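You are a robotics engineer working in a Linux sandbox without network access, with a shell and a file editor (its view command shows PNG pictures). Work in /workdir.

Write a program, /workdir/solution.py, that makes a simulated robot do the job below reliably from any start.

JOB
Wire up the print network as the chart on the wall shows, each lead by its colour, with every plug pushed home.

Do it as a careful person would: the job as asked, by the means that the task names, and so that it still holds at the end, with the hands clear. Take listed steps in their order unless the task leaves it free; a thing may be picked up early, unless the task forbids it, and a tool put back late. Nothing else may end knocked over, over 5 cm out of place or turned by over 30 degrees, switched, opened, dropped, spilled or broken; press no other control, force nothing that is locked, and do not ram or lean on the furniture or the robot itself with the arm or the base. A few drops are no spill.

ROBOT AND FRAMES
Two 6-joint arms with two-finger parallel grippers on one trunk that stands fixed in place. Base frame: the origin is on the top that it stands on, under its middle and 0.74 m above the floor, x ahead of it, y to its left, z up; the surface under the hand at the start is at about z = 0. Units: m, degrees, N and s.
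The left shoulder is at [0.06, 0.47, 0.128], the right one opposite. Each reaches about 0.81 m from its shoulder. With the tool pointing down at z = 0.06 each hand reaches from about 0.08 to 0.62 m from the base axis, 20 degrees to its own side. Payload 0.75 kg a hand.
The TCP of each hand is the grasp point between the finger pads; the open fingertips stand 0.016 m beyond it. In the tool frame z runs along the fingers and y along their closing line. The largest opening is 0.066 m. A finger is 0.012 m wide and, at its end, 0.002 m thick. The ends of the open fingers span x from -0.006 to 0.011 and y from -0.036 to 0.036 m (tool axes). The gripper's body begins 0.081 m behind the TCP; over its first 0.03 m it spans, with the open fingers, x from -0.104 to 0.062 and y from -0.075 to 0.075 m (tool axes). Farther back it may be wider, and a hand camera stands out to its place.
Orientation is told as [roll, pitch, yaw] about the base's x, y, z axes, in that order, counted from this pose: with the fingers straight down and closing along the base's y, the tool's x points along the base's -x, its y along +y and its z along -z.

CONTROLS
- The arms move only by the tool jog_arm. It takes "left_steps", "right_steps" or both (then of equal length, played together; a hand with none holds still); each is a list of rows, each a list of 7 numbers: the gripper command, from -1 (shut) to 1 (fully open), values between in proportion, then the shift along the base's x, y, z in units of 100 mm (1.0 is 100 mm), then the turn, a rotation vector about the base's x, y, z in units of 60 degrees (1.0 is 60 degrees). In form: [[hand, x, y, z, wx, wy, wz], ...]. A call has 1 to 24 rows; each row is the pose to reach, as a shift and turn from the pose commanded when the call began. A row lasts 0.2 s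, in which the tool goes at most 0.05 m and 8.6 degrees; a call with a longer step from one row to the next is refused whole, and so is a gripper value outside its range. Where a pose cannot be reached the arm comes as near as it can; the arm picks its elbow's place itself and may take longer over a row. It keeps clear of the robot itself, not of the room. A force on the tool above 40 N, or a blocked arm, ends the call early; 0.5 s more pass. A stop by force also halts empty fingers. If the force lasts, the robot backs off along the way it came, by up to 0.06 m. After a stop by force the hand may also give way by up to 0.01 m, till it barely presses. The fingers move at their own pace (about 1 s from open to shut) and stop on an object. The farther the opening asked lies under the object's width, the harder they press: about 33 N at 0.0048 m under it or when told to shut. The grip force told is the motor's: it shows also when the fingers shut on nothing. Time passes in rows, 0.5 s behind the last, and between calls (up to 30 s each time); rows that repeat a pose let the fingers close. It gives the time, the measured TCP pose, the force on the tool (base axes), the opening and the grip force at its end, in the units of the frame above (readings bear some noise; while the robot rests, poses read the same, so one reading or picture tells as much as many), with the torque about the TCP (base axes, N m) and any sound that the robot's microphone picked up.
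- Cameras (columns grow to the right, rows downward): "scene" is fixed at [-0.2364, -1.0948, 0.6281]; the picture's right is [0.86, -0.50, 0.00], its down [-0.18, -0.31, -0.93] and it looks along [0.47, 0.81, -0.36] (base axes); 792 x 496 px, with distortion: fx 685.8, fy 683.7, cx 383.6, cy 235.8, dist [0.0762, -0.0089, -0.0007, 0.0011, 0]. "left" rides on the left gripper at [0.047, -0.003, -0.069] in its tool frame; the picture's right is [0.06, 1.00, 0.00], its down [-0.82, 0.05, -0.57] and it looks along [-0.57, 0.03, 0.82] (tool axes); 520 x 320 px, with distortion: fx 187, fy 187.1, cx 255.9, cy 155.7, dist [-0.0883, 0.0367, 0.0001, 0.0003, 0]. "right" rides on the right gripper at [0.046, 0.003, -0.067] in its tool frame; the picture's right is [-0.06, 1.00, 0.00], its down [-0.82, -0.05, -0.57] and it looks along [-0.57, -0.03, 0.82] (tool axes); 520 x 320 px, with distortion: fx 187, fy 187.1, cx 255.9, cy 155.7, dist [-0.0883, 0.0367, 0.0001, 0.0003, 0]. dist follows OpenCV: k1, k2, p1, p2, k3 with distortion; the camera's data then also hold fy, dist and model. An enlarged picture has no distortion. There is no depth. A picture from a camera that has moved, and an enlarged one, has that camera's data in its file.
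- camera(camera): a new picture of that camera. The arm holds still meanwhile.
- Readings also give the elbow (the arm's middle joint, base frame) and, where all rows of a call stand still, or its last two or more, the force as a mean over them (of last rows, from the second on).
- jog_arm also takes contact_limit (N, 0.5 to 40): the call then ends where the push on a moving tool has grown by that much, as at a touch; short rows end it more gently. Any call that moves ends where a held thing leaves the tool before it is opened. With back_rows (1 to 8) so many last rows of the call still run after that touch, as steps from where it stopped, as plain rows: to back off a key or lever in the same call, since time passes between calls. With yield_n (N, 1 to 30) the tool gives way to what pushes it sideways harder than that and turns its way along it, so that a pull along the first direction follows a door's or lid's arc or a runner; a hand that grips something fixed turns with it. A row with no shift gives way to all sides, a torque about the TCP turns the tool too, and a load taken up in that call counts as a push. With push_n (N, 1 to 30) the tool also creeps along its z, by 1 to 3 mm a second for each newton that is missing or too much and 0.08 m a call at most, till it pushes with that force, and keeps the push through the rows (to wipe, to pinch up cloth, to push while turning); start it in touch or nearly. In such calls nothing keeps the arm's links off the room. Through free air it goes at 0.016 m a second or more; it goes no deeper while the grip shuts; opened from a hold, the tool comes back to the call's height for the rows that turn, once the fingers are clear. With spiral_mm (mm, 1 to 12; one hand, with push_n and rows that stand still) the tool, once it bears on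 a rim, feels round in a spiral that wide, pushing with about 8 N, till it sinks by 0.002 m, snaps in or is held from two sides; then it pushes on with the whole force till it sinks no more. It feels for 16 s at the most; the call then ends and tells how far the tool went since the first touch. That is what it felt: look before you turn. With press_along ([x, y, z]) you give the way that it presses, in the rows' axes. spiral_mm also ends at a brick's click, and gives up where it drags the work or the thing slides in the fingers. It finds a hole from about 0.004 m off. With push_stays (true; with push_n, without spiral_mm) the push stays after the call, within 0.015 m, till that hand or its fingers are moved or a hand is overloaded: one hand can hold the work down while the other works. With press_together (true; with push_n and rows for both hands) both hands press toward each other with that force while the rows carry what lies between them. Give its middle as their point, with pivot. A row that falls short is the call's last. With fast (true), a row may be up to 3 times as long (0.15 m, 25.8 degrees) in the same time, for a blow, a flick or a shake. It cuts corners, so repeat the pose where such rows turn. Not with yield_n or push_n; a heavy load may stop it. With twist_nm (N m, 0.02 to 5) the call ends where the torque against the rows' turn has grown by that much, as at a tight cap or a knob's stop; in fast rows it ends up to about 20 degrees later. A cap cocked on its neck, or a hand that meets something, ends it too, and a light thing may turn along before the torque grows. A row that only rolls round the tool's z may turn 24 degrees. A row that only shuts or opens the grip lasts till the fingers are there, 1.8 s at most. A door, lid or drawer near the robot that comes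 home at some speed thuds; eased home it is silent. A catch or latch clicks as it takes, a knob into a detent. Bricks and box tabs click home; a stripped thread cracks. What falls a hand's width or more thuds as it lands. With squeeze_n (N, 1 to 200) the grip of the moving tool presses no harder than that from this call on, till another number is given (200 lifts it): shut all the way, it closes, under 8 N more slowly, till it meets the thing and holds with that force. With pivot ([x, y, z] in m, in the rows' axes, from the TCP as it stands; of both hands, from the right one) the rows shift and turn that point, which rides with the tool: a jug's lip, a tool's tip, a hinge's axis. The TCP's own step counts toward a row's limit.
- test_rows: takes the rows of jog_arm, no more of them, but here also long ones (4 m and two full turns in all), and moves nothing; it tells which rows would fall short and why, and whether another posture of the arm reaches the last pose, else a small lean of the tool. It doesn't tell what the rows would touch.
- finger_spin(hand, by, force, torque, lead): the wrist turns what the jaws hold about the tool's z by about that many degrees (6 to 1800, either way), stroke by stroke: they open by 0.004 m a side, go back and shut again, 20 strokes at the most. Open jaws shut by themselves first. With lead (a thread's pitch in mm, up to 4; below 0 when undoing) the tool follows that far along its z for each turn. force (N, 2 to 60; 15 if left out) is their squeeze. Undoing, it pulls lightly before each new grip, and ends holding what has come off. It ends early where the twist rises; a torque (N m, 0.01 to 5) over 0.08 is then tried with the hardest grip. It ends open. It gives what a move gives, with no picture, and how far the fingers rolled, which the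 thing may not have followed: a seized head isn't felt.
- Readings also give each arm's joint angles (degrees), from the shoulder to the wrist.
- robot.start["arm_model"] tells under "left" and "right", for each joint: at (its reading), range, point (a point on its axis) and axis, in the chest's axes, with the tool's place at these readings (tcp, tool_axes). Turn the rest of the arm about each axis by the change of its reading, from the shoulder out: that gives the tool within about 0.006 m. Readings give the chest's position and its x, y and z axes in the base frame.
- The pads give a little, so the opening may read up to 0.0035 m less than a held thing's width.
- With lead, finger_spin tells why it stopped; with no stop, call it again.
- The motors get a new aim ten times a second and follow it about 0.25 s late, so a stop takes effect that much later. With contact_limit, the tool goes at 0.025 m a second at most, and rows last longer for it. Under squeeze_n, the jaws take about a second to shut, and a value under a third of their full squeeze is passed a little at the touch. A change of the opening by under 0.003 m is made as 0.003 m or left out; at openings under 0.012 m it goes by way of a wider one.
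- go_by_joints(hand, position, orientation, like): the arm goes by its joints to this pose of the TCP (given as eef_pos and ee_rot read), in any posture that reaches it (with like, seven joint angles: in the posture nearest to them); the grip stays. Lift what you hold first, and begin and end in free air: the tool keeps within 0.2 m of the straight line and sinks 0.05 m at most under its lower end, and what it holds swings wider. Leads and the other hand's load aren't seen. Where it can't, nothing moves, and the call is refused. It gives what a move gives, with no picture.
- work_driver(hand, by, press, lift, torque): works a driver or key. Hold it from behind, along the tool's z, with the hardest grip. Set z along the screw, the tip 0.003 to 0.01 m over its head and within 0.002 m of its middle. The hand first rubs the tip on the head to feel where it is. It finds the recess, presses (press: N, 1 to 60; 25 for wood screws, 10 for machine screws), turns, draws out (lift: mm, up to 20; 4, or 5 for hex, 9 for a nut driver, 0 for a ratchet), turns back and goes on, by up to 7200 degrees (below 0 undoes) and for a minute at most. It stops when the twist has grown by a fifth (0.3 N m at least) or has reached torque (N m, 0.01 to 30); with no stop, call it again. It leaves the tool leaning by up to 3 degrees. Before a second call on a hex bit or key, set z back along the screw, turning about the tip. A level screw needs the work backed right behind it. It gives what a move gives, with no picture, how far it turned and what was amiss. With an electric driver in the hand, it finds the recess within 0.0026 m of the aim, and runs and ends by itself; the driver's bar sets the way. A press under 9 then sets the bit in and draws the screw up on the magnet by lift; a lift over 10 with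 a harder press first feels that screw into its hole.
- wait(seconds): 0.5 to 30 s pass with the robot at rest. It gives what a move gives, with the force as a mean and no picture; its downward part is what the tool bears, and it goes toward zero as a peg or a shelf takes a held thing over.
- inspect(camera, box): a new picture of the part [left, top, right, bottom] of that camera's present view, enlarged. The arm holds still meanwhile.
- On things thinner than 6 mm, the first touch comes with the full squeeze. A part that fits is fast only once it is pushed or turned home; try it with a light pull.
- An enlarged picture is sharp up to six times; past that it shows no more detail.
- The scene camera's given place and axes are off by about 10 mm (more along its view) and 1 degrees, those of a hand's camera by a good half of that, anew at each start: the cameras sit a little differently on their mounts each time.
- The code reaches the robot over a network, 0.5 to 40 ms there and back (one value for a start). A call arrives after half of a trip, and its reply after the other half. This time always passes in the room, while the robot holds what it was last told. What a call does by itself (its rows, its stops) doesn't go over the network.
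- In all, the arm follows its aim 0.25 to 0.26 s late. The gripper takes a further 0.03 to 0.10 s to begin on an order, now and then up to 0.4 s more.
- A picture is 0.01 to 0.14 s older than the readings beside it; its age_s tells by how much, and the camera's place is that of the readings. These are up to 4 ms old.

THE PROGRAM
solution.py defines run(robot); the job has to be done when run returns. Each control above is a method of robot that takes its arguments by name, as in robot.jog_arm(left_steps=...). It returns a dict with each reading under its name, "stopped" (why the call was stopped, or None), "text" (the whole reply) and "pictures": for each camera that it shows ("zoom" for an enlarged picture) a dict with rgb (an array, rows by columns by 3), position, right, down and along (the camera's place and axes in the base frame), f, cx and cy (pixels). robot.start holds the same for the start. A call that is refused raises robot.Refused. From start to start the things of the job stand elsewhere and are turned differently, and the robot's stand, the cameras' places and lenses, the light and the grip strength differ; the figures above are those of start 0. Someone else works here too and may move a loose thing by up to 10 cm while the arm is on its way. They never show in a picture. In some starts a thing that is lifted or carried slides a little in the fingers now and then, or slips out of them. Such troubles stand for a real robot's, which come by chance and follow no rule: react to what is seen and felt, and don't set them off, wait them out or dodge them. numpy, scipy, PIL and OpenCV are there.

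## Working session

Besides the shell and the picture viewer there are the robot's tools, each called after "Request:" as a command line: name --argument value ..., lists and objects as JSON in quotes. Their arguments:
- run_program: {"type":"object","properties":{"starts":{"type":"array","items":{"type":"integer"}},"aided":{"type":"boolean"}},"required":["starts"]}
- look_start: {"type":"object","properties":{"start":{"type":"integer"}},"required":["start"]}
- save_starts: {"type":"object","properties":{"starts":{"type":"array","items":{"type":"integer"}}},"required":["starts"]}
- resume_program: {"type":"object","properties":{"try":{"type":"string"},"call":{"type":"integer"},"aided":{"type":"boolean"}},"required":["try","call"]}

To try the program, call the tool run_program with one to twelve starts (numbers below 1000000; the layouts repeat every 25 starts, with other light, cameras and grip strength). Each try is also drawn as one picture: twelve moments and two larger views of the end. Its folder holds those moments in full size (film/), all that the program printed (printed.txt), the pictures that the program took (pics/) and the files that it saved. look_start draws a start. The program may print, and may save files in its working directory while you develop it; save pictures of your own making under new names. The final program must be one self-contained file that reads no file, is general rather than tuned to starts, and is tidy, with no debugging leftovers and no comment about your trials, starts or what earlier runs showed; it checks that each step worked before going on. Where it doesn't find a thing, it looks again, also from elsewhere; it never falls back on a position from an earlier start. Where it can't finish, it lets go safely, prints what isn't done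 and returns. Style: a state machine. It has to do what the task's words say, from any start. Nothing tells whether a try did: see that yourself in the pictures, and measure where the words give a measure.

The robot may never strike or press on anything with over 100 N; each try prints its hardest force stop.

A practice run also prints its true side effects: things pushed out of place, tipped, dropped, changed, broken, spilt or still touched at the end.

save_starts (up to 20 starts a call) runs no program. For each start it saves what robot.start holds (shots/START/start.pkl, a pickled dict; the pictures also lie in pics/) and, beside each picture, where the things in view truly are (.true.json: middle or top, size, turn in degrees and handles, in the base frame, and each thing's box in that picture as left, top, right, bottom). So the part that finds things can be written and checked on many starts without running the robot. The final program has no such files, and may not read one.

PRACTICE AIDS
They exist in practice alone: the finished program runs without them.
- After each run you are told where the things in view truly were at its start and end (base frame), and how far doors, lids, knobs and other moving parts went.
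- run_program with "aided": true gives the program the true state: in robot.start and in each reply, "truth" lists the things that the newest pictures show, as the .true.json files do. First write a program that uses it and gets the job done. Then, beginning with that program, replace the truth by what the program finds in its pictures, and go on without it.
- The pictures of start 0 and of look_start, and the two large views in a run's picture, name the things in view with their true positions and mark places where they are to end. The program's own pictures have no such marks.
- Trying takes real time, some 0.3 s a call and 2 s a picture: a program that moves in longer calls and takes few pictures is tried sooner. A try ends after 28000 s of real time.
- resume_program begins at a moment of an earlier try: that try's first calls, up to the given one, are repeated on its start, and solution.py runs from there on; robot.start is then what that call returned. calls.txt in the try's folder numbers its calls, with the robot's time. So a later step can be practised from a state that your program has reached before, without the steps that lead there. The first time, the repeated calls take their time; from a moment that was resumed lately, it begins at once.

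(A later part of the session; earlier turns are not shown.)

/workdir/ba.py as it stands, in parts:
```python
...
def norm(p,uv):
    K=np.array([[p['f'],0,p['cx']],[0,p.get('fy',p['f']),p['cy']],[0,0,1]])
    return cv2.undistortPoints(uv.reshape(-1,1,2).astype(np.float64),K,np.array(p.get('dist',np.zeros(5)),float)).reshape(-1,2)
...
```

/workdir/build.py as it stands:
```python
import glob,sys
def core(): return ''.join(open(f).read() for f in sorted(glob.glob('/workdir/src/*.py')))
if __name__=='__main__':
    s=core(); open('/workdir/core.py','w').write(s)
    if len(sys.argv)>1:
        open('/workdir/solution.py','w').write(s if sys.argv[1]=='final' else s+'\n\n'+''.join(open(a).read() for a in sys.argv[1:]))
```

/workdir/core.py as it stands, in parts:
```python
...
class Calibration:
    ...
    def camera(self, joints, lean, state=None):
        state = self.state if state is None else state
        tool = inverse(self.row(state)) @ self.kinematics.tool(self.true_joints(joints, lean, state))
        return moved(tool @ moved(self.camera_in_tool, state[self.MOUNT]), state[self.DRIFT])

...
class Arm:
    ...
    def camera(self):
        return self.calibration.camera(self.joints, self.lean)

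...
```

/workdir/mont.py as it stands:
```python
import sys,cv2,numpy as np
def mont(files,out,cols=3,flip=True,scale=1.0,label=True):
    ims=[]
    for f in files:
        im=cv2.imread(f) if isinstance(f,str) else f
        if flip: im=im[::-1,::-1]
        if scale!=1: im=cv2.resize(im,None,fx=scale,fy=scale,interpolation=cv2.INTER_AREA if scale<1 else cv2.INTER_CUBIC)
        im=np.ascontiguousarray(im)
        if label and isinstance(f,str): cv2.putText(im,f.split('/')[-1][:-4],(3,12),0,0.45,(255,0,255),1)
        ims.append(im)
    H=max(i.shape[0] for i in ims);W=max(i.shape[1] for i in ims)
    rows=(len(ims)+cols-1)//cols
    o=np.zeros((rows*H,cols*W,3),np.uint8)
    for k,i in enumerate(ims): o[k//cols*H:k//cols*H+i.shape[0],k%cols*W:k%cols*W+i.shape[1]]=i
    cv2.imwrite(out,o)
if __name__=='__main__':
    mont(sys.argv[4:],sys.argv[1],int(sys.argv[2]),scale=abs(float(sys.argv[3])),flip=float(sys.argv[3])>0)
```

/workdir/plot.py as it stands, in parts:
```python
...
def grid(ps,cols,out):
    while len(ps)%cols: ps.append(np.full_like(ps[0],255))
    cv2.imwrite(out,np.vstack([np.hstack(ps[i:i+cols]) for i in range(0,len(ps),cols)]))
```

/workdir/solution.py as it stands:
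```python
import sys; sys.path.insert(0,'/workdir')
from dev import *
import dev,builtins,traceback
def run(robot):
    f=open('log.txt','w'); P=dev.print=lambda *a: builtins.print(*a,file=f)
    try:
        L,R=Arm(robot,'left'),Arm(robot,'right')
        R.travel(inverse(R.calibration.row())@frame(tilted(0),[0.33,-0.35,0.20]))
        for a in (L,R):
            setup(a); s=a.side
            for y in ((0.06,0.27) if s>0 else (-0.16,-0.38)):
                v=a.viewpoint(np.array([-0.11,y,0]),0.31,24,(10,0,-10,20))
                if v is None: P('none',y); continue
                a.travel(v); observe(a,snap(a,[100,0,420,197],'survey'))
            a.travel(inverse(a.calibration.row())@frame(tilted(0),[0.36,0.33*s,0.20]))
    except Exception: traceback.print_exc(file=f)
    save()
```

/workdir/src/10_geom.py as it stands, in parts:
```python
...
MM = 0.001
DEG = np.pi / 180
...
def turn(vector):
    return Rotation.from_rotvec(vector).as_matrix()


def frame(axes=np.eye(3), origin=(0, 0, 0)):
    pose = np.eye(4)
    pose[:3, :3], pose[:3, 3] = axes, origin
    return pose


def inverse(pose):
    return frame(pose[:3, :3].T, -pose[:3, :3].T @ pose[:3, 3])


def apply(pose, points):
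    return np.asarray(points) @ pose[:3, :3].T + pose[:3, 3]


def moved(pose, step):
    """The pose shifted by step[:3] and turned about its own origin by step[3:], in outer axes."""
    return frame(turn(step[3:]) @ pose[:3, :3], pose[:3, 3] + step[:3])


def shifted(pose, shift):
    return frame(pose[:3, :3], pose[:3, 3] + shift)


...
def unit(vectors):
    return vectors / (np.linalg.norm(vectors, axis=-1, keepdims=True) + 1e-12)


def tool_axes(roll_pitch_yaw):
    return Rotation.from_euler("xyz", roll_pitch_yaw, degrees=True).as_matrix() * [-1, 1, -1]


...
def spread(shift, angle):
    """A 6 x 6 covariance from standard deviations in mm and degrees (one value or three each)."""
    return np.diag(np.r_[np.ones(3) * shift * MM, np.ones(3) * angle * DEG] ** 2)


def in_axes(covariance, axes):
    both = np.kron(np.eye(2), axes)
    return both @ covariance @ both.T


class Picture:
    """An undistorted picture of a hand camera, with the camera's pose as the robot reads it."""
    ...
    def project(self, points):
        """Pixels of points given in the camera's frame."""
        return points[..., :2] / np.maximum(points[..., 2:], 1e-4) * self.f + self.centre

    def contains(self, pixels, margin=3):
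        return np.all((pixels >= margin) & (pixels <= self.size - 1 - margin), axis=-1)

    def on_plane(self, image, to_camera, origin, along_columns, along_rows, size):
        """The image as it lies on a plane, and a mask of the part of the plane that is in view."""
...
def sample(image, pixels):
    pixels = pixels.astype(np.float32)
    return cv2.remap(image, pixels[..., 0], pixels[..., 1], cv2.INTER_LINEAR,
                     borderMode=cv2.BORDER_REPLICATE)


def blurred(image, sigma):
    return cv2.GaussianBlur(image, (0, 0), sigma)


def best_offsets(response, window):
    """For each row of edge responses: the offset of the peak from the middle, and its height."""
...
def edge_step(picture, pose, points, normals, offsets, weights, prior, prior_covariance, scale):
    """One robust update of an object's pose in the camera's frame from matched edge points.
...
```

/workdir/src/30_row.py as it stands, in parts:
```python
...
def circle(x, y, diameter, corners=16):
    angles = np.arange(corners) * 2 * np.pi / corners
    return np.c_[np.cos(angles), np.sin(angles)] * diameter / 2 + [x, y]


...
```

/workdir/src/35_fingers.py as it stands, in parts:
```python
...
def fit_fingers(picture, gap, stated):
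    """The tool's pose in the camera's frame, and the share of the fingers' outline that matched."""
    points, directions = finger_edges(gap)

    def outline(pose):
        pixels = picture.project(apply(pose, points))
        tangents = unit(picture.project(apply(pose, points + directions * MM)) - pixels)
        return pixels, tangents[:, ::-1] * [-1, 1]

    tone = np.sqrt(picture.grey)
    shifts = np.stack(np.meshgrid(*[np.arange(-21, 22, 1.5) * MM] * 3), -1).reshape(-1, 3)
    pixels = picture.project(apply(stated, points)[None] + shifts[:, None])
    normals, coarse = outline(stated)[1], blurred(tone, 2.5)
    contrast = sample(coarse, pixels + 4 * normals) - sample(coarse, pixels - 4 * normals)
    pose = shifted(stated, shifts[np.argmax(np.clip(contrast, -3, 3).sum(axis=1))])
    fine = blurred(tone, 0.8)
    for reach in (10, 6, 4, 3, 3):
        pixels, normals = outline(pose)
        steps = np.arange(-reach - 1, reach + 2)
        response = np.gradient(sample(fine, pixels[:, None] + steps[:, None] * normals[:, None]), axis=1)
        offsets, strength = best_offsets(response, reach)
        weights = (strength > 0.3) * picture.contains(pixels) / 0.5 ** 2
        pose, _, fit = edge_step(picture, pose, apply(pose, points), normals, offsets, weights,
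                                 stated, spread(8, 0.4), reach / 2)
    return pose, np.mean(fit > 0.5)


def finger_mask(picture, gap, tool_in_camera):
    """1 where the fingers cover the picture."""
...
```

View /workdir/v/a.png

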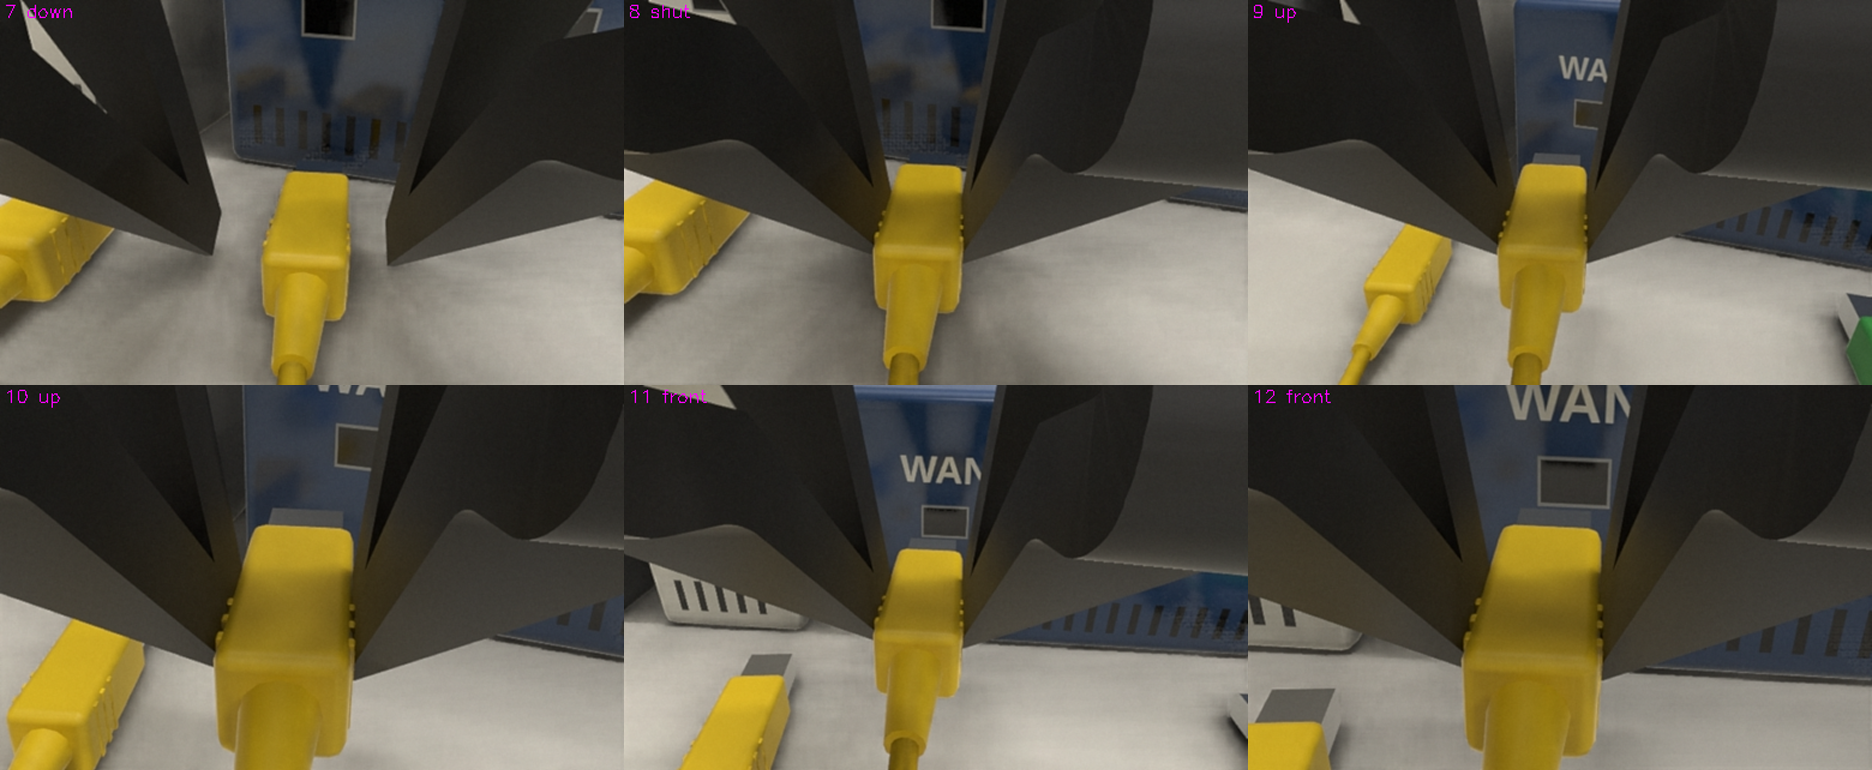

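```bash
cd /workdir; cat > src/40_plugs.py <<'E'


# ---------------------------------------------------------------------------------------------
# Plugs. A plug's frame: the middle of its body, x toward its nose, z up when it is upright.
# ---------------------------------------------------------------------------------------------

HUES = {"red": (-2, 11), "orange": (25, 10), "yellow": (48, 11), "green": (120, 30), "blue": (216, 25)}
COLOURS = (*HUES, "black", "grey")
BODY = 32 * MM


def rounded_box(size, radius, middle=(0, 0, 0)):
    angles = np.linspace(0, np.pi / 2, 4)
    corner = np.array([[np.cos(a) * np.cos(b), np.sin(a) * np.cos(b), np.sin(b)]
                       for a in angles for b in angles[:-1]] + [[0, 0, 1]])
    signs = grid([-1, 1], [-1, 1], [-1, 1])[:, None]
    return ((signs * (np.divide(size, 2) - radius + radius * corner)).reshape(-1, 3) + middle) * MM


def turned_part(*profile):
    return np.vstack([np.c_[np.full(24, x), circle(0, 0, 2 * radius, 24)] for x, radius in profile]) * MM


@dataclass(frozen=True)
class Shape:
    width: float
    height: float
    nose_length: float
    body: np.ndarray
    nose: np.ndarray


BOOT = turned_part((-16, 4.5), (-31, 2.85))
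CORD = turned_part((-29.5, 3.6), (-45, 3.6))
SHAPES = {
    "lan": Shape(14.6 * MM, 14 * MM, 14 * MM, rounded_box((32, 14.6, 14), 1.7),
                 rounded_box((14, 11.7, 8), 0.1, (23, 0, 0))),
    "usb": Shape(16 * MM, 12 * MM, 10 * MM, rounded_box((32, 16, 12), 1.7),
                 rounded_box((10, 12, 4.5), 0.1, (21, 0, 0))),
    "dc": Shape(14 * MM, 14 * MM, 9.5 * MM, turned_part((16, 6.1), (15.7, 6.7), (15.1, 7), (-13.1, 7), (-16, 5)),
                turned_part((16, 2.75), (25.5, 2.75))),
}


def silhouette(picture, pose, parts, covers, spacing):
    """Points (camera frame) on the outline of convex parts, and their outward normals in the picture.

    Points that fall inside another part or inside one of the covers are left out.
    """
    hulls = []
    for part in (*parts, *covers):
        points = apply(pose, part)
        pixels = picture.project(points)
        ring = cv2.convexHull(pixels.astype(np.float32), returnPoints=False)[:, 0]
        ring = np.r_[ring, ring[0]]
        edges = np.diff(pixels[ring], axis=0)
        hulls.append((points[ring], pixels[ring[:-1]], edges, unit(edges[:, ::-1] * [1, -1])))
    step = spacing * picture.f / max(pose[2, 3], 0.02)
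    all_points, all_normals = [], []
    for index, (corners, _, edges, normals) in enumerate(hulls[:len(parts)]):
        run = np.r_[0, np.cumsum(np.linalg.norm(edges, axis=1))]
        places = np.arange(0, run[-1], max(step, run[-1] / 300))
        points = np.column_stack([np.interp(places, run, axis) for axis in corners.T])
        pixels, free = picture.project(points), np.ones(len(points), bool)
        for _, starts, _, outward in hulls[:index] + hulls[index + 1:]:
            free &= np.max(pixels @ outward.T - np.sum(starts * outward, axis=1), axis=1) > 0.3 * step
        all_points.append(points[free])
        all_normals.append(normals[np.searchsorted(run, places[free], "right") - 1])
    return np.vstack(all_points), np.vstack(all_normals)


class View:
    """A picture, the pose in the row's frame from which it was taken, and its colours."""

    def __init__(self, picture, camera, hidden):
        self.picture, self.camera, self.to_camera = picture, camera, inverse(camera)
        self.hidden = hidden
        pixels = np.dstack(np.meshgrid(*map(np.arange, picture.size)))
        rays = np.dstack([(pixels - picture.centre) / picture.f, np.ones_like(picture.grey)]) @ camera[:3, :3].T
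        ground = camera[:3, 3] + rays * camera[2, 3] / np.maximum(-rays[..., 2:], 1e-3)
        self.table = (ground[..., 0] < 0) & (np.abs(ground[..., 1] + 0.04) < 0.54) & (hidden < 0.5)
        self.relative = blurred(picture.rgb, 0.8) / self.table_colour()
        self.tone = blurred(np.sqrt(picture.rgb), 0.9)
        self.maps = {}

    def table_colour(self):
        """The colour that the bare table has, or would have, at each pixel."""
        small = cv2.resize(self.picture.rgb, None, fx=0.2, fy=0.2, interpolation=cv2.INTER_AREA)
        size, level = small.shape[1::-1], small.mean(axis=2)
        bare = cv2.resize(np.float32(self.table), size, interpolation=cv2.INTER_AREA) > 0.9
        bare &= np.ptp(small, axis=2) < 0.35 * level
        if bare.sum() < 20:
            return np.full(3, np.percentile(level, 95), np.float32)
        bare &= level > 0.6 * np.percentile(level[bare], 80)
        usual = np.median(small[bare], axis=0)
        sigma = np.clip(0.2 * self.picture.f * 0.02 / self.camera[2, 3], 4, 14)
        weight = np.float32(bare)
        for _ in range(3):
            local = (blurred(small * weight[..., None], sigma) + 0.01 * usual) \
                / (blurred(weight, sigma)[..., None] + 0.01)
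            ratio = small / local
            weight = np.float32(bare & (ratio.mean(axis=2) > 0.93) & (np.ptp(ratio, axis=2) < 0.08))
        return cv2.resize(local, tuple(self.picture.size))

    def likeness(self, colour):
        """From 0 to 1 at each pixel: how much it looks like a lead of this colour."""
        if colour not in self.maps:
            red, green, blue = np.moveaxis(self.relative, 2, 0)
            level = self.relative.mean(axis=2)
            saturation = np.ptp(self.relative, axis=2) / (self.relative.max(axis=2) + 0.1)
            if colour in HUES:
                hue, width = HUES[colour]
                off = (np.arctan2(1.732 * (green - blue), 2 * red - green - blue) / DEG - hue + 180) % 360 - 180
                likeness = ramp(saturation, 0.12, 0.45) * ramp(np.abs(off), 1.4 * width, 0.8 * width)
            elif colour == "black":
                likeness = ramp(level, 0.6, 0.4) * ramp(saturation, 0.3, 0.18)
            else:
                tint = blurred((blue - (red + green) / 2) / (level + 0.1), 0.8)
                likeness = ramp(tint, 0.01, 0.05) * ramp(level, 0.32, 0.45) * ramp(level, 1.0, 0.9) \
                    * ramp(saturation, 0.24, 0.16)
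            self.maps[colour] = np.float32(likeness)
        return self.maps[colour]

    def shows(self, points):
        """Which of the points (row frame) are in the picture and not behind the fingers."""
        points = apply(self.to_camera, points)
        pixels = self.picture.project(points)
        return self.picture.contains(pixels) & (points[:, 2] > 0) & (sample(self.hidden, pixels[None])[0] < 0.5)

    def match(self, colour, kind, pose, shifts=np.zeros((1, 3))):
        """How well a plug at this pose, moved by each of the shifts, matches the colours: up to 1."""
        pose, shifts = self.to_camera @ pose, shifts @ self.camera[:3, :3]
        points, normals = silhouette(self.picture, pose, (SHAPES[kind].body, BOOT), (CORD,), 3 * MM)
        pixels = self.picture.project(points[None] + shifts[:, None])
        across = normals * max(1.8, 1.6 * MM * self.picture.f / max(pose[2, 3], 0.02))
        likeness = self.likeness(colour)
        known = self.picture.contains(pixels) * (1 - sample(self.hidden, pixels + across))
        contrast = (sample(likeness, pixels - across) - sample(likeness, pixels + across)) * known
        spine = apply(pose, grid(np.arange(-28, 14, 4), [0], [0]) * MM)
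        filled = sample(likeness, self.picture.project(spine[None] + shifts[:, None])).mean(axis=1)
        return contrast.sum(axis=1) / np.maximum(known.sum(axis=1), 0.6 * len(points)) * (0.4 + 0.6 * filled)

    def best_match(self, colour, kind, poses, shifts):
        scores = np.array([self.match(colour, kind, pose, shifts) for pose in poses])
        row, column = np.unravel_index(np.argmax(scores), scores.shape)
        return shifted(poses[row], shifts[column]), scores[row, column]

    def refine(self, colour, kind, pose, prior, covariance):
        """Fits a plug's outline to the edges. The covariance is in the axes of the prior pose."""
        shape, picture = SHAPES[kind], self.picture
        pose, prior = self.to_camera @ pose, self.to_camera @ prior
        covariance = in_axes(covariance, prior[:3, :3])
        per_mm = picture.f * MM / max(pose[2, 3], 0.02)
        for reach in (1.8, 1.2, 0.8, 0.5):
            points, normals = silhouette(picture, pose, (shape.body, BOOT), (CORD,), MM * max(1, 1.5 / per_mm))
            pixels, window = picture.project(points), reach * per_mm + 1
            steps = np.arange(-int(window) - 2, int(window) + 3)
            lines = pixels[:, None] + steps[:, None] * normals[:, None]
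            edge = np.linalg.norm(np.gradient(sample(self.tone, lines), axis=1), axis=2)
            aside = normals[:, None] * max(2, 0.7 * per_mm)
            leaving = sample(self.likeness(colour), lines - aside) - sample(self.likeness(colour), lines + aside)
            offsets, strength = best_offsets(np.minimum(edge, 1.5) * (0.25 + np.maximum(leaving, 0)) + 0.05 * edge,
                                             window)
            noise = max(0.7, 0.25 * per_mm)
            weights = ramp(strength, 0.04, 0.25) * picture.contains(pixels) / noise ** 2
            pose, _, fit = edge_step(picture, pose, points, normals, offsets, weights, prior, covariance,
                                     max(window, 1.5 * noise))
        return self.camera @ pose, np.mean(fit > 0.5)

    def loose_plugs(self, colour, kind):
        """The plugs of a colour that lie on the table, as (pose, score), the best first."""
        shape, cell = SHAPES[kind], 2 * MM
        origin = np.array([0, 0.52, shape.height / 2])
        flat, seen = self.picture.on_plane(self.likeness(colour) * self.table, self.to_camera, origin,
                                           [0, -cell, 0], [-cell, 0, 0], (560, 200))
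        thick, found = blurred(flat * seen, 2.2), []
        for _ in range(8):
            _, peak, _, (column, row) = cv2.minMaxLoc(thick)
            if peak < 0.42:
                break
            cv2.circle(thick, (column, row), 9, 0, -1)
            place = origin - np.array([row, column, 0]) * cell
            if any(np.linalg.norm(place - pose[:3, 3]) < 0.02 for pose, _ in found):
                continue
            poses = [frame(turn([0, 0, yaw]), place) for yaw in np.arange(-180, 180, 15) * DEG]
            pose, score = self.best_match(colour, kind, poses, grid(*[np.arange(-12, 13, 2)] * 2, [0]) * MM)
            if score < 0.25:
                continue
            poses = [moved(pose, np.array([0, 0, 0, 0, 0, yaw])) for yaw in np.arange(-9, 10, 3) * DEG]
            pose, _ = self.best_match(colour, kind, poses, grid(*[np.arange(-2, 3)] * 2, [0]) * MM)
            pose, _ = self.refine(colour, kind, pose, pose, spread(np.array([3, 3, 1.5]), np.array([2, 3, 6])))
            score = self.match(colour, kind, pose)[0]
            if score > 0.35 and all(np.linalg.norm(pose[:3, 3] - other[:3, 3]) > 0.012 for other, _ in found):
                found.append((pose, score))
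        return sorted(found, key=lambda plug: -plug[1])
E
python3 - <<'E'
s=open('/workdir/src/10_geom.py').read()
s=s.replace('''def tool_axes(''','''def grid(*axes):
    return np.stack(np.meshgrid(*axes, indexing="ij"), axis=-1).reshape(-1, len(axes))


def ramp(values, zero, one):
    return np.clip((values - zero) / (one - zero), 0, 1)


def tool_axes(''')
open('/workdir/src/10_geom.py','w').write(s)
s=open('/workdir/src/35_fingers.py').read()
s=s.replace("np.stack(np.meshgrid(*[np.arange(-21, 22, 1.5) * MM] * 3), -1).reshape(-1, 3)","grid(*[np.arange(-21, 22, 1.5) * MM] * 3)")
open('/workdir/src/35_fingers.py','w').write(s)
E
python3 build.py
cat >> dev.py <<'E'
KIND=dict(red='dc',orange='dc',yellow='lan',green='lan',blue='lan',black='usb',grey='usb')
def view_of(p):
    P=Picture(p); return View(P,p['cam'],finger_mask(P,p['gap'],p['tic']))
def canvas(V,k=2): return cv2.resize(np.uint8(V.picture.rgb[:,:,::-1]),None,fx=k,fy=k,interpolation=cv2.INTER_CUBIC)
def draw(im,V,kind,pose,k=2,col=(255,0,255),nose=True):
    sh=SHAPES[kind]
    for parts,cov in (((sh.body,BOOT),(CORD,)),((sh.nose,),(sh.body,)))[:1+nose]:
        pts,_=silhouette(V.picture,V.to_camera@pose,parts,cov,1.2*MM)
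        for u in V.picture.project(pts): cv2.circle(im,np.int32((u*k+k/2-.5)*16),10,col,-1,cv2.LINE_AA,4)
def eul(T): return Rotation.from_matrix(T[:3,:3]).as_euler('xyz',degrees=True)
E
cat > t2.py <<'E'
from dev import *
import glob
from mont import mont
ims=[]
for d in sorted(glob.glob('runs/02[01]_*')):
    L,kw=pickle.load(open(d+'/pics.pkl','rb')); out={c:[] for c in COLOURS}; t=time.time()
    for p in L:
        if p['tag']!='survey': continue
        V=view_of(p); im=canvas(V,1)
        for c in COLOURS:
            for pose,s in V.loose_plugs(c,KIND[c]):
                out[c].append((pose,s)); draw(im,V,KIND[c],pose,1)
        ims.append(im)
    print(d,'%.1fs'%(time.time()-t))
    for c in COLOURS: print('  ',c,' | '.join('%.0f,%.0f,%.0f %.0f (%.2f)'%(*p[:3,3]*1e3,eul(p)[2],s) for p,s in sorted(out[c],key=lambda a:-a[0][1,3])))
mont(ims[:16],'v/a.png',4,scale=0.9)
E
python3 t2.py
```

```text
runs/020_start1 2.0s
   red -102,-250,8 -8 (0.98) | -114,-259,7 -177 (0.58) | -101,-259,7 -7 (0.99) | -110,-303,8 -8 (0.98) | -108,-312,6 -7 (0.99)
   orange -50,-421,8 0 (0.96) | -67,-424,7 -162 (0.56) | -49,-429,7 0 (0.97) | -65,-481,8 -4 (0.50) | -48,-482,7 0 (0.97)
   yellow -45,166,7 -24 (0.93) | -43,160,7 -24 (0.92) | -66,116,8 -23 (0.94) | -55,116,7 -21 (0.64) | -64,109,7 -24 (0.93)
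   green -75,-5,7 -33 (0.69) | -66,-7,6 -31 (0.76) | -105,-51,7 -33 (0.67) | -97,-54,7 -32 (0.69)
   blue -122,226,8 12 (0.97) | -119,219,7 13 (0.97) | -125,177,9 10 (0.96) | -122,170,7 9 (0.94)
   black -78,331,5 10 (0.97) | -98,330,6 167 (0.53) | -77,322,4 10 (0.89) | -76,277,4 4 (0.91) | -74,269,5 3 (0.90)
   grey -146,-134,7 -6 (0.66) | -136,-139,7 -6 (0.72) | -128,-141,6 -98 (0.39) | -143,-193,7 -8 (0.73) | -156,-193,6 -173 (0.36) | -143,-200,4 -8 (0.74)
runs/021_start15 2.1s
   red -109,-272,8 34 (0.99) | -109,-273,9 35 (0.99) | -125,-281,7 -160 (0.49) | -78,-316,8 34 (0.99) | -78,-317,8 35 (0.99)
   orange -49,-386,9 16 (0.96) | -49,-387,8 16 (0.97) | -71,-389,7 177 (0.44) | -34,-438,8 16 (0.95) | -35,-439,8 17 (0.96)
   yellow -111,89,7 9 (0.97) | -124,85,7 -151 (0.39) | -115,78,8 9 (0.59) | -113,78,7 9 (0.97) | -107,42,7 5 (0.97) | -110,29,7 5 (0.96) | -113,28,9 4 (0.96) | -124,26,7 -162 (0.48)
   green -107,-49,6 -16 (0.61) | -111,-49,8 -15 (0.69) | -117,-98,6 -19 (0.61) | -121,-99,8 -18 (0.62)
   blue -99,215,7 -4 (0.97) | -102,206,8 -3 (0.97) | -103,163,7 -5 (0.94) | -106,154,8 -4 (0.99)
   black -51,327,6 31 (0.86) | -53,321,6 32 (0.99) | -24,282,6 31 (0.83) | -26,274,6 32 (0.82)
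   grey -50,-150,6 -6 (0.55) | -53,-153,6 -9 (0.67) | -54,-153,6 -9 (0.80) | -60,-206,5 -8 (0.62) | -61,-206,6 -5 (0.78) | -58,-210,6 -6 (0.38)
runs/021_start16 2.0s
   red -126,-260,7 25 (0.99) | -126,-261,7 26 (0.99) | -103,-309,7 25 (0.99) | -103,-310,7 26 (0.99) | -115,-314,7 -164 (0.55)
   orange -44,-414,8 16 (0.97) | -44,-416,7 16 (0.97) | -74,-429,7 -163 (0.39) | -29,-466,7 7 (0.55) | -29,-467,8 16 (0.96) | -49,-471,8 -177 (0.47)
   yellow -116,86,8 1 (0.97) | -116,84,8 1 (0.97) | -116,83,8 3 (0.77) | -115,32,8 1 (0.80) | -115,30,7 1 (0.97) | -115,29,8 2 (0.95)
   green -118,-3,7 6 (0.70) | -118,-4,6 5 (0.59) | -112,-57,6 6 (0.64) | -112,-57,6 5 (0.60)
   blue -107,192,8 5 (0.98) | -108,191,9 7 (0.99) | -122,189,7 -159 (0.45) | -120,132,8 15 (0.96) | -120,131,8 16 (0.99)
   black -27,209,6 -1 (0.76) | -27,209,5 -1 (0.94) | -38,155,5 2 (0.93) | -37,154,5 4 (0.89)
   grey -39,-129,6 -3 (0.76) | -39,-129,7 -6 (0.89) | -39,-129,6 -4 (0.84) | -43,-183,6 -4 (0.83) | -43,-183,6 -4 (0.73) | -43,-184,5 -5 (0.79)
runs/021_start20 2.0s
   red -86,-288,8 6 (0.98) | -86,-290,8 5 (0.98) | -99,-292,7 -164 (0.60) | -105,-293,7 -160 (0.45) | -76,-328,8 10 (0.98) | -76,-329,8 10 (0.99)
   orange -77,-397,8 -26 (0.96) | -77,-398,8 -27 (0.97) | -111,-440,8 -28 (0.96)
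   yellow -36,123,7 129 (0.44) | -33,120,7 119 (0.56) | -39,118,7 163 (0.39) | -22,110,8 -36 (0.95) | -22,109,8 -36 (0.95) | -22,109,8 -34 (0.94) | -54,67,8 -36 (0.95) | -54,66,8 -37 (0.96) | -54,66,7 -34 (0.92)
   green -95,-19,6 -2 (0.66) | -95,-20,7 -3 (0.63) | -98,-73,7 -2 (0.63) | -97,-73,6 -2 (0.59)
   blue -152,195,8 21 (0.97) | -152,193,9 22 (0.98) | -132,145,8 21 (0.96) | -131,144,7 22 (0.99)
   black -82,318,5 21 (0.98) | -82,318,6 21 (0.96) | -96,310,6 -144 (0.51) | -63,267,6 21 (0.94) | -62,267,5 -158 (0.81) | -74,260,6 -145 (0.46)
   grey -93,-125,6 -41 (0.39) | -92,-127,4 -13 (0.52) | -94,-128,6 -13 (0.57)
runs/021_start4 2.1s
   red -94,-265,9 16 (0.99) | -94,-266,8 16 (1.00) | -79,-316,9 16 (0.99) | -79,-318,8 16 (1.00)
   orange -124,-420,9 29 (0.96) | -99,-467,9 28 (0.95) | -117,-476,7 -166 (0.47)
   yellow -46,79,8 7 (0.93) | -62,78,7 1 (0.39) | -46,77,8 7 (0.92) | -47,76,8 6 (0.95) | -66,73,7 -159 (0.45) | -40,25,8 7 (0.93) | -38,24,7 7 (0.91) | -57,23,7 173 (0.46) | -40,23,8 6 (0.96)
   green -53,-43,7 10 (0.81) | -52,-43,6 8 (0.67) | -44,-96,7 9 (0.86) | -44,-97,7 9 (0.80) | -43,-97,5 8 (0.69)
   blue -147,176,7 -36 (0.97) | -147,176,8 -35 (0.98) | -164,135,7 -26 (0.92) | -164,134,8 -25 (0.97)
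   black -31,270,6 -1 (0.86) | -31,270,5 -0 (0.91) | -37,217,7 2 (0.80) | -36,216,5 1 (0.90) | -1,41,6 -99 (0.35)
   grey -141,-127,7 2 (0.47) | -137,-129,5 2 (0.66) | -139,-182,5 1 (0.64) | -136,-184,4 1 (0.82)
runs/021_start8 2.1s
   red -128,-246,7 25 (0.73) | -128,-247,8 25 (0.62) | -124,-287,7 25 (0.99) | -125,-288,9 26 (0.99)
   orange -107,-363,7 161 (0.47) | -89,-366,8 -3 (0.96) | -89,-368,9 -4 (0.98) | -89,-399,8 -0 (0.96) | -89,-401,8 0 (0.97)
   yellow -118,70,10 5 (0.96) | -137,69,7 160 (0.42) | -117,68,9 6 (0.97) | -118,65,9 5 (0.95) | -136,63,7 -160 (0.46) | -112,15,7 5 (0.48) | -112,14,8 5 (0.96) | -113,13,9 5 (0.96) | -132,9,7 -158 (0.39) | -102,7,7 98 (0.56)
   green -58,-30,6 -7 (0.75) | -58,-30,7 -7 (0.77) | -65,-84,6 -7 (0.71) | -65,-84,6 -7 (0.70)
   blue -89,212,8 -36 (0.98) | -90,210,9 -34 (0.99) | -120,168,8 -36 (0.99) | -121,167,9 -35 (0.98)
   black -87,342,6 -113 (0.47) | -97,339,6 -28 (0.95) | -122,292,6 -28 (0.98) | -122,291,5 -29 (0.90)
   grey -50,-167,6 21 (0.80) | -50,-168,6 19 (0.73) | -49,-168,5 19 (0.86) | -54,-231,5 17 (0.86) | -55,-235,5 19 (0.78)
```

```bash
cd /workdir; cat > t3.py <<'E'
from dev import *
from mont import mont
ims=[]
for d,k,c in (('021_start20',2,'grey'),('021_start20',2,'green'),('021_start4',2,'grey'),('020_start1',2,'grey')):
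    L,kw=pickle.load(open(f'runs/{d}/pics.pkl','rb')); p=[p for p in L if p['tag']=='survey'][k]
    V=view_of(p); r=V.relative; l=r.mean(2); tint=(r[...,2]-(r[...,0]+r[...,1])/2)/(l+.1)
    g=lambda a:np.dstack([np.uint8(np.clip(a,0,1)*255)]*3)
    ims+=[canvas(V,1),g(V.likeness(c)),g(0.4+tint*6),g(l*0.8)]
    if c=='green':
        m=V.likeness(c)>0.5; red,green,blue=r[m].T; print(np.percentile(np.arctan2(1.732*(green-blue),2*red-green-blue)/DEG,[5,50,95]),np.percentile(np.ptp(r[m],axis=1)/(r[m].max(1)+.1),[5,50,95]))
mont([i[:260,60:460] for i in ims],'v/a.png',4,scale=1.1)
E
python3 t3.py
```

```text
[121.27 124.9  126.83] [0.3  0.38 0.42]
```

View /workdir/v/a.png

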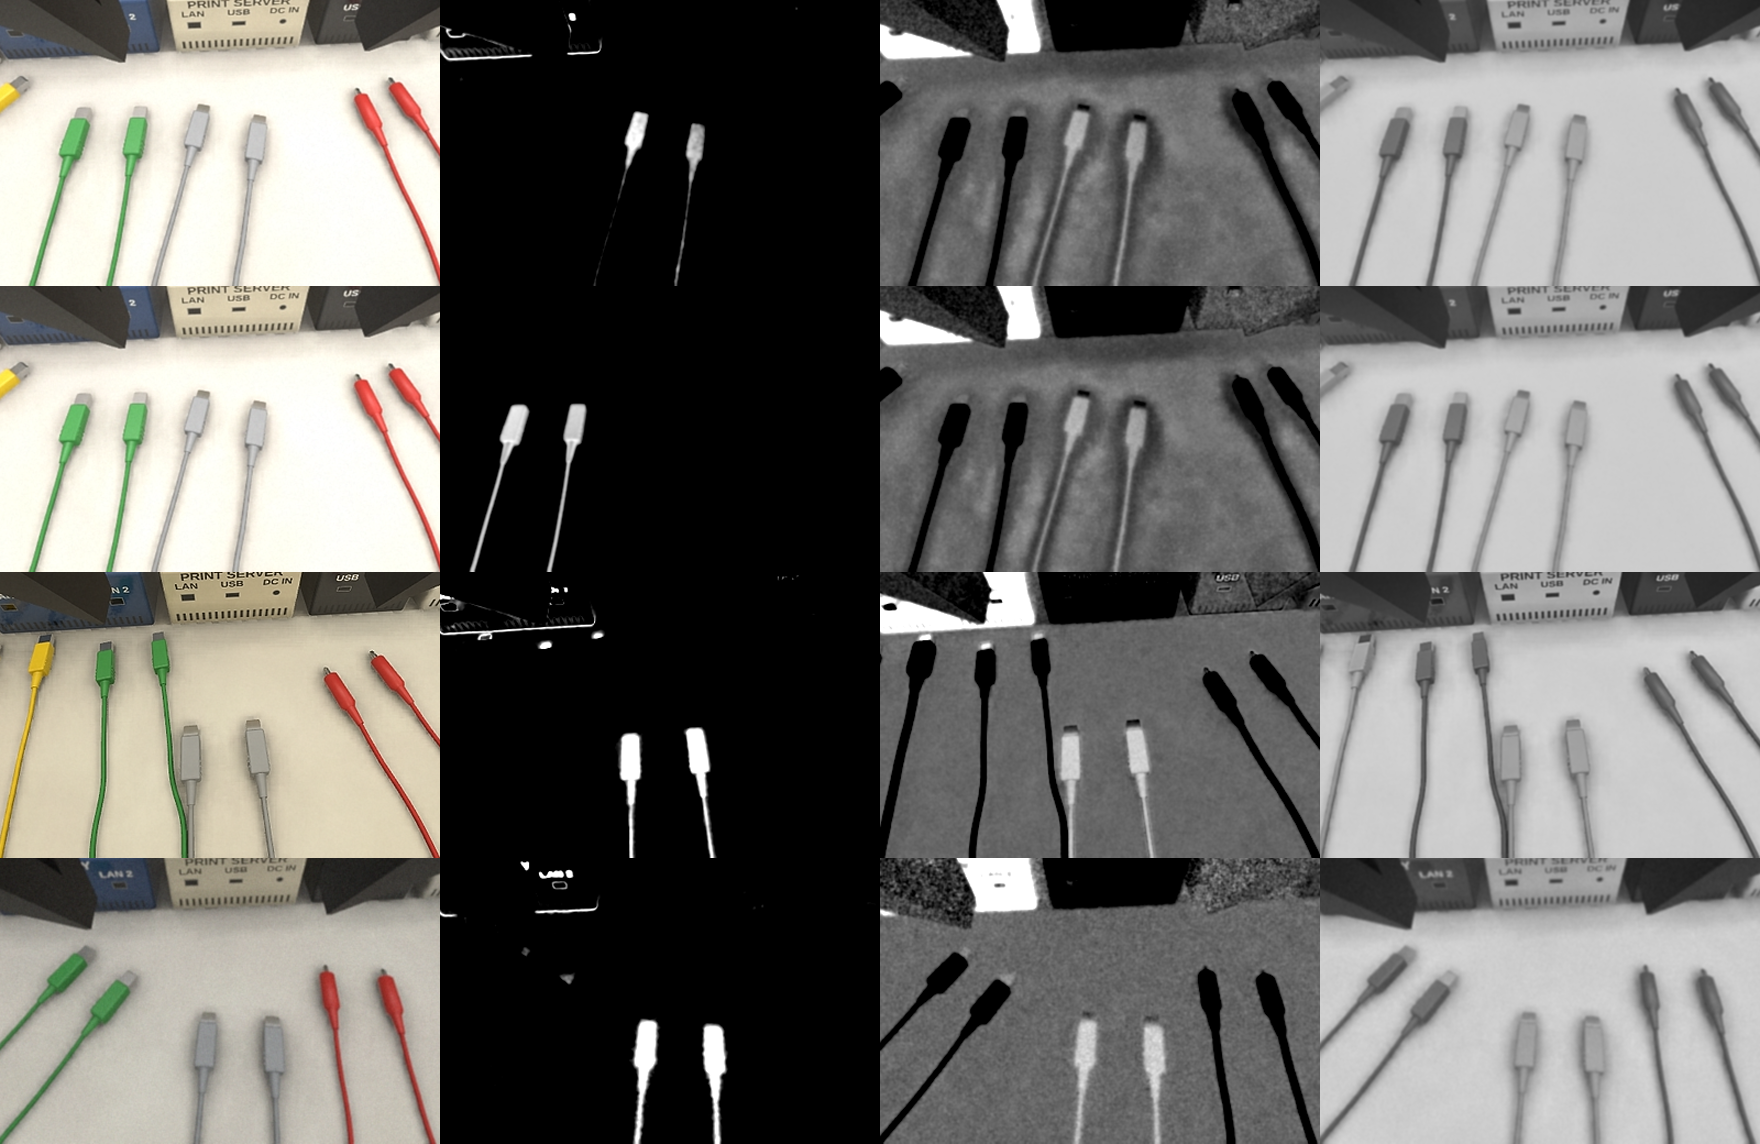

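```bash
cd /workdir; python3 - <<'E'
s=open('src/40_plugs.py').read()
s=s.replace('''HUES = {"red": (-2, 11), "orange": (25, 10), "yellow": (48, 11), "green": (120, 30), "blue": (216, 25)}''',
'''HUES = {"red": (-2, 11, 0.45), "orange": (25, 10, 0.45), "yellow": (48, 11, 0.45),     # hue, its spread,
        "green": (124, 30, 0.32), "blue": (216, 25, 0.42)}                              # least saturation''')
s=s.replace("hue, width = HUES[colour]","hue, width, full = HUES[colour]").replace("ramp(saturation, 0.12, 0.45)","ramp(saturation, 0.12, full)")
a=s.index("        usual = np.median(small[bare], axis=0)"); b=s.index("    def likeness")
s=s[:a]+'''        sigma = np.clip(0.004 * self.picture.f / self.camera[2, 3], 4, 14)
        tint, level = small / (level[..., None] + 1), level[..., None]

        def local(values, where, alike):
            mean = usual = np.median(values[where], axis=0)
            for _ in range(3):
                weight = np.float32(where & alike(values / mean))
                mean = (blurred(values * weight[..., None], sigma).reshape(values.shape) + 0.01 * usual) \\
                    / (blurred(weight, sigma)[..., None] + 0.01)
            return mean

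        unclipped = bare & (small.max(axis=2) < 249)
        colour = local(level, bare, lambda ratio: ratio[..., 0] > 0.93) \\
            * local(tint, unclipped if unclipped.sum() > 20 else bare, lambda ratio: np.ptp(ratio, axis=2) < 0.045)
        return cv2.resize(colour, tuple(self.picture.size))

'''+s[b:]
s=s.replace("ramp(tint, 0.01, 0.05) * ramp(level, 0.32, 0.45) * ramp(level, 1.0, 0.9)","ramp(tint, 0.012, 0.048) * ramp(level, 0.3, 0.42) * ramp(level, 1.02, 0.95)")
a=s.index("            if score > 0.35 and all(")
s=s[:a]+'''            if score > 0.35:
                found.append((pose, score))
        distinct = []
        for pose, score in sorted(found, key=lambda plug: -plug[1]):
            if all(separation(pose, other) > 9 * MM for other, _ in distinct):
                distinct.append((pose, score))
        return distinct
'''
s=s.replace('''            if any(np.linalg.norm(place - pose[:3, 3]) < 0.02 for pose, _ in found):
''','''            if any(np.linalg.norm(place - pose[:3, 3]) < 0.02 and score > 0.7 for pose, score in found):
''')
s=s.replace("spine = apply(pose, grid(np.arange(-28, 14, 4), [0], [0]) * MM)","spine = apply(pose, SPINE)")
s=s.replace('''SHAPES = {''','''SPINE = grid(np.arange(-28, 14, 4), [0], [0]) * MM
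SHAPES = {''')
s=s.replace('''def silhouette(''','''def separation(plug, other):
    """The least distance between the axes of two plugs."""
    return np.linalg.norm(apply(plug, SPINE)[:, None] - apply(other, SPINE), axis=2).min()


def silhouette(''')
open('src/40_plugs.py','w').write(s)
E
python3 build.py; python3 t2.py | grep -E "runs|grey|green|black|0\.[3-7]"
```

```text
runs/020_start1 1.8s
   yellow -45,166,7 -24 (0.92) | -43,160,7 -24 (0.92) | -66,116,8 -23 (0.94) | -55,116,7 -21 (0.64) | -64,109,7 -24 (0.93)
   green -75,-5,7 -33 (0.97) | -66,-8,7 -32 (0.99) | -105,-50,7 -33 (0.98) | -97,-54,8 -32 (0.98)
   black -78,330,5 10 (0.96) | -77,322,4 10 (0.89) | -76,277,4 4 (0.91) | -74,269,5 3 (0.90)
   grey -146,-134,7 -6 (0.67) | -136,-139,7 -6 (0.72) | -127,-141,6 -98 (0.40) | -143,-193,7 -8 (0.76) | -143,-200,3 -8 (0.74)
runs/021_start15 2.1s
   yellow -111,89,7 9 (0.97) | -115,78,8 9 (0.59) | -114,78,7 9 (0.97) | -107,42,7 5 (0.98) | -110,29,7 5 (0.96) | -113,28,9 4 (0.96)
   green -108,-49,6 -16 (0.97) | -111,-49,9 -16 (0.99) | -117,-98,7 -19 (0.94) | -121,-99,9 -18 (0.98)
   black -51,327,6 31 (0.85) | -53,320,6 32 (0.98) | -24,282,6 31 (0.81) | -26,274,6 32 (0.81)
   grey -50,-150,6 -6 (0.56) | -53,-152,5 -8 (0.69) | -54,-154,5 -7 (0.73) | -60,-206,5 -8 (0.68) | -61,-206,6 -5 (0.76) | -58,-210,6 -7 (0.39)
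runs/021_start16 1.9s
   orange -45,-414,9 16 (0.97) | -44,-416,7 16 (0.97) | -29,-466,7 7 (0.56) | -29,-467,8 17 (0.97)
   yellow -116,86,8 1 (0.97) | -116,84,8 1 (0.97) | -116,83,8 3 (0.77) | -115,32,8 1 (0.80) | -115,30,8 1 (0.97) | -115,29,8 2 (0.96)
   green -118,-3,7 6 (0.96) | -118,-4,7 6 (0.98) | -112,-57,7 6 (0.94) | -113,-57,7 6 (0.97)
   black -27,209,6 -1 (0.74) | -27,209,5 -1 (0.94) | -38,155,6 2 (0.93) | -37,154,5 4 (0.89)
   grey -39,-129,7 -6 (0.90) | -39,-129,6 -3 (0.77) | -39,-129,6 -4 (0.84) | -43,-183,6 -4 (0.82) | -43,-183,5 -4 (0.73) | -43,-184,5 -5 (0.82)
runs/021_start20 2.0s
   green -96,-19,7 -2 (0.98) | -96,-20,8 -2 (0.98) | -98,-73,8 -2 (0.96) | -98,-73,7 -2 (0.97)
   black -82,318,5 21 (0.98) | -82,318,6 21 (0.96) | -63,267,6 21 (0.94) | -62,267,5 -158 (0.80)
   grey -93,-125,6 -39 (0.42) | -94,-128,6 -13 (0.58) | -94,-128,6 -16 (0.76) | -107,-180,5 -15 (0.57) | -107,-181,4 -14 (0.69)
runs/021_start4 2.0s
   green -52,-43,7 9 (0.95) | -53,-43,8 9 (0.99) | -44,-96,8 9 (1.00) | -44,-97,6 8 (0.96) | -44,-97,7 9 (0.99)
   black -32,270,7 -1 (0.85) | -31,270,5 -0 (0.90) | -37,217,7 1 (0.80) | -36,216,5 1 (0.90) | -1,41,6 -98 (0.36)
   grey -141,-127,7 2 (0.48) | -137,-129,4 2 (0.66) | -138,-182,5 1 (0.64) | -136,-184,4 2 (0.81)
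runs/021_start8 1.9s
   red -128,-246,7 25 (0.73) | -128,-247,8 25 (0.62) | -124,-287,7 25 (0.99) | -125,-288,9 26 (0.99)
   yellow -118,70,10 5 (0.96) | -117,68,9 6 (0.97) | -118,65,9 5 (0.96) | -112,14,8 5 (0.97) | -113,13,8 5 (0.96) | -102,7,7 98 (0.56)
   green -58,-30,7 -7 (0.99) | -58,-31,7 -8 (0.99) | -65,-83,7 -7 (0.95) | -65,-84,7 -8 (0.98)
   black -87,342,6 -113 (0.47) | -97,339,6 -28 (0.95) | -122,292,6 -28 (0.99) | -122,291,5 -29 (0.89)
   grey -50,-167,6 21 (0.80) | -50,-168,6 19 (0.73) | -49,-168,5 19 (0.87) | -54,-231,4 17 (0.84) | -55,-235,5 18 (0.79)
```

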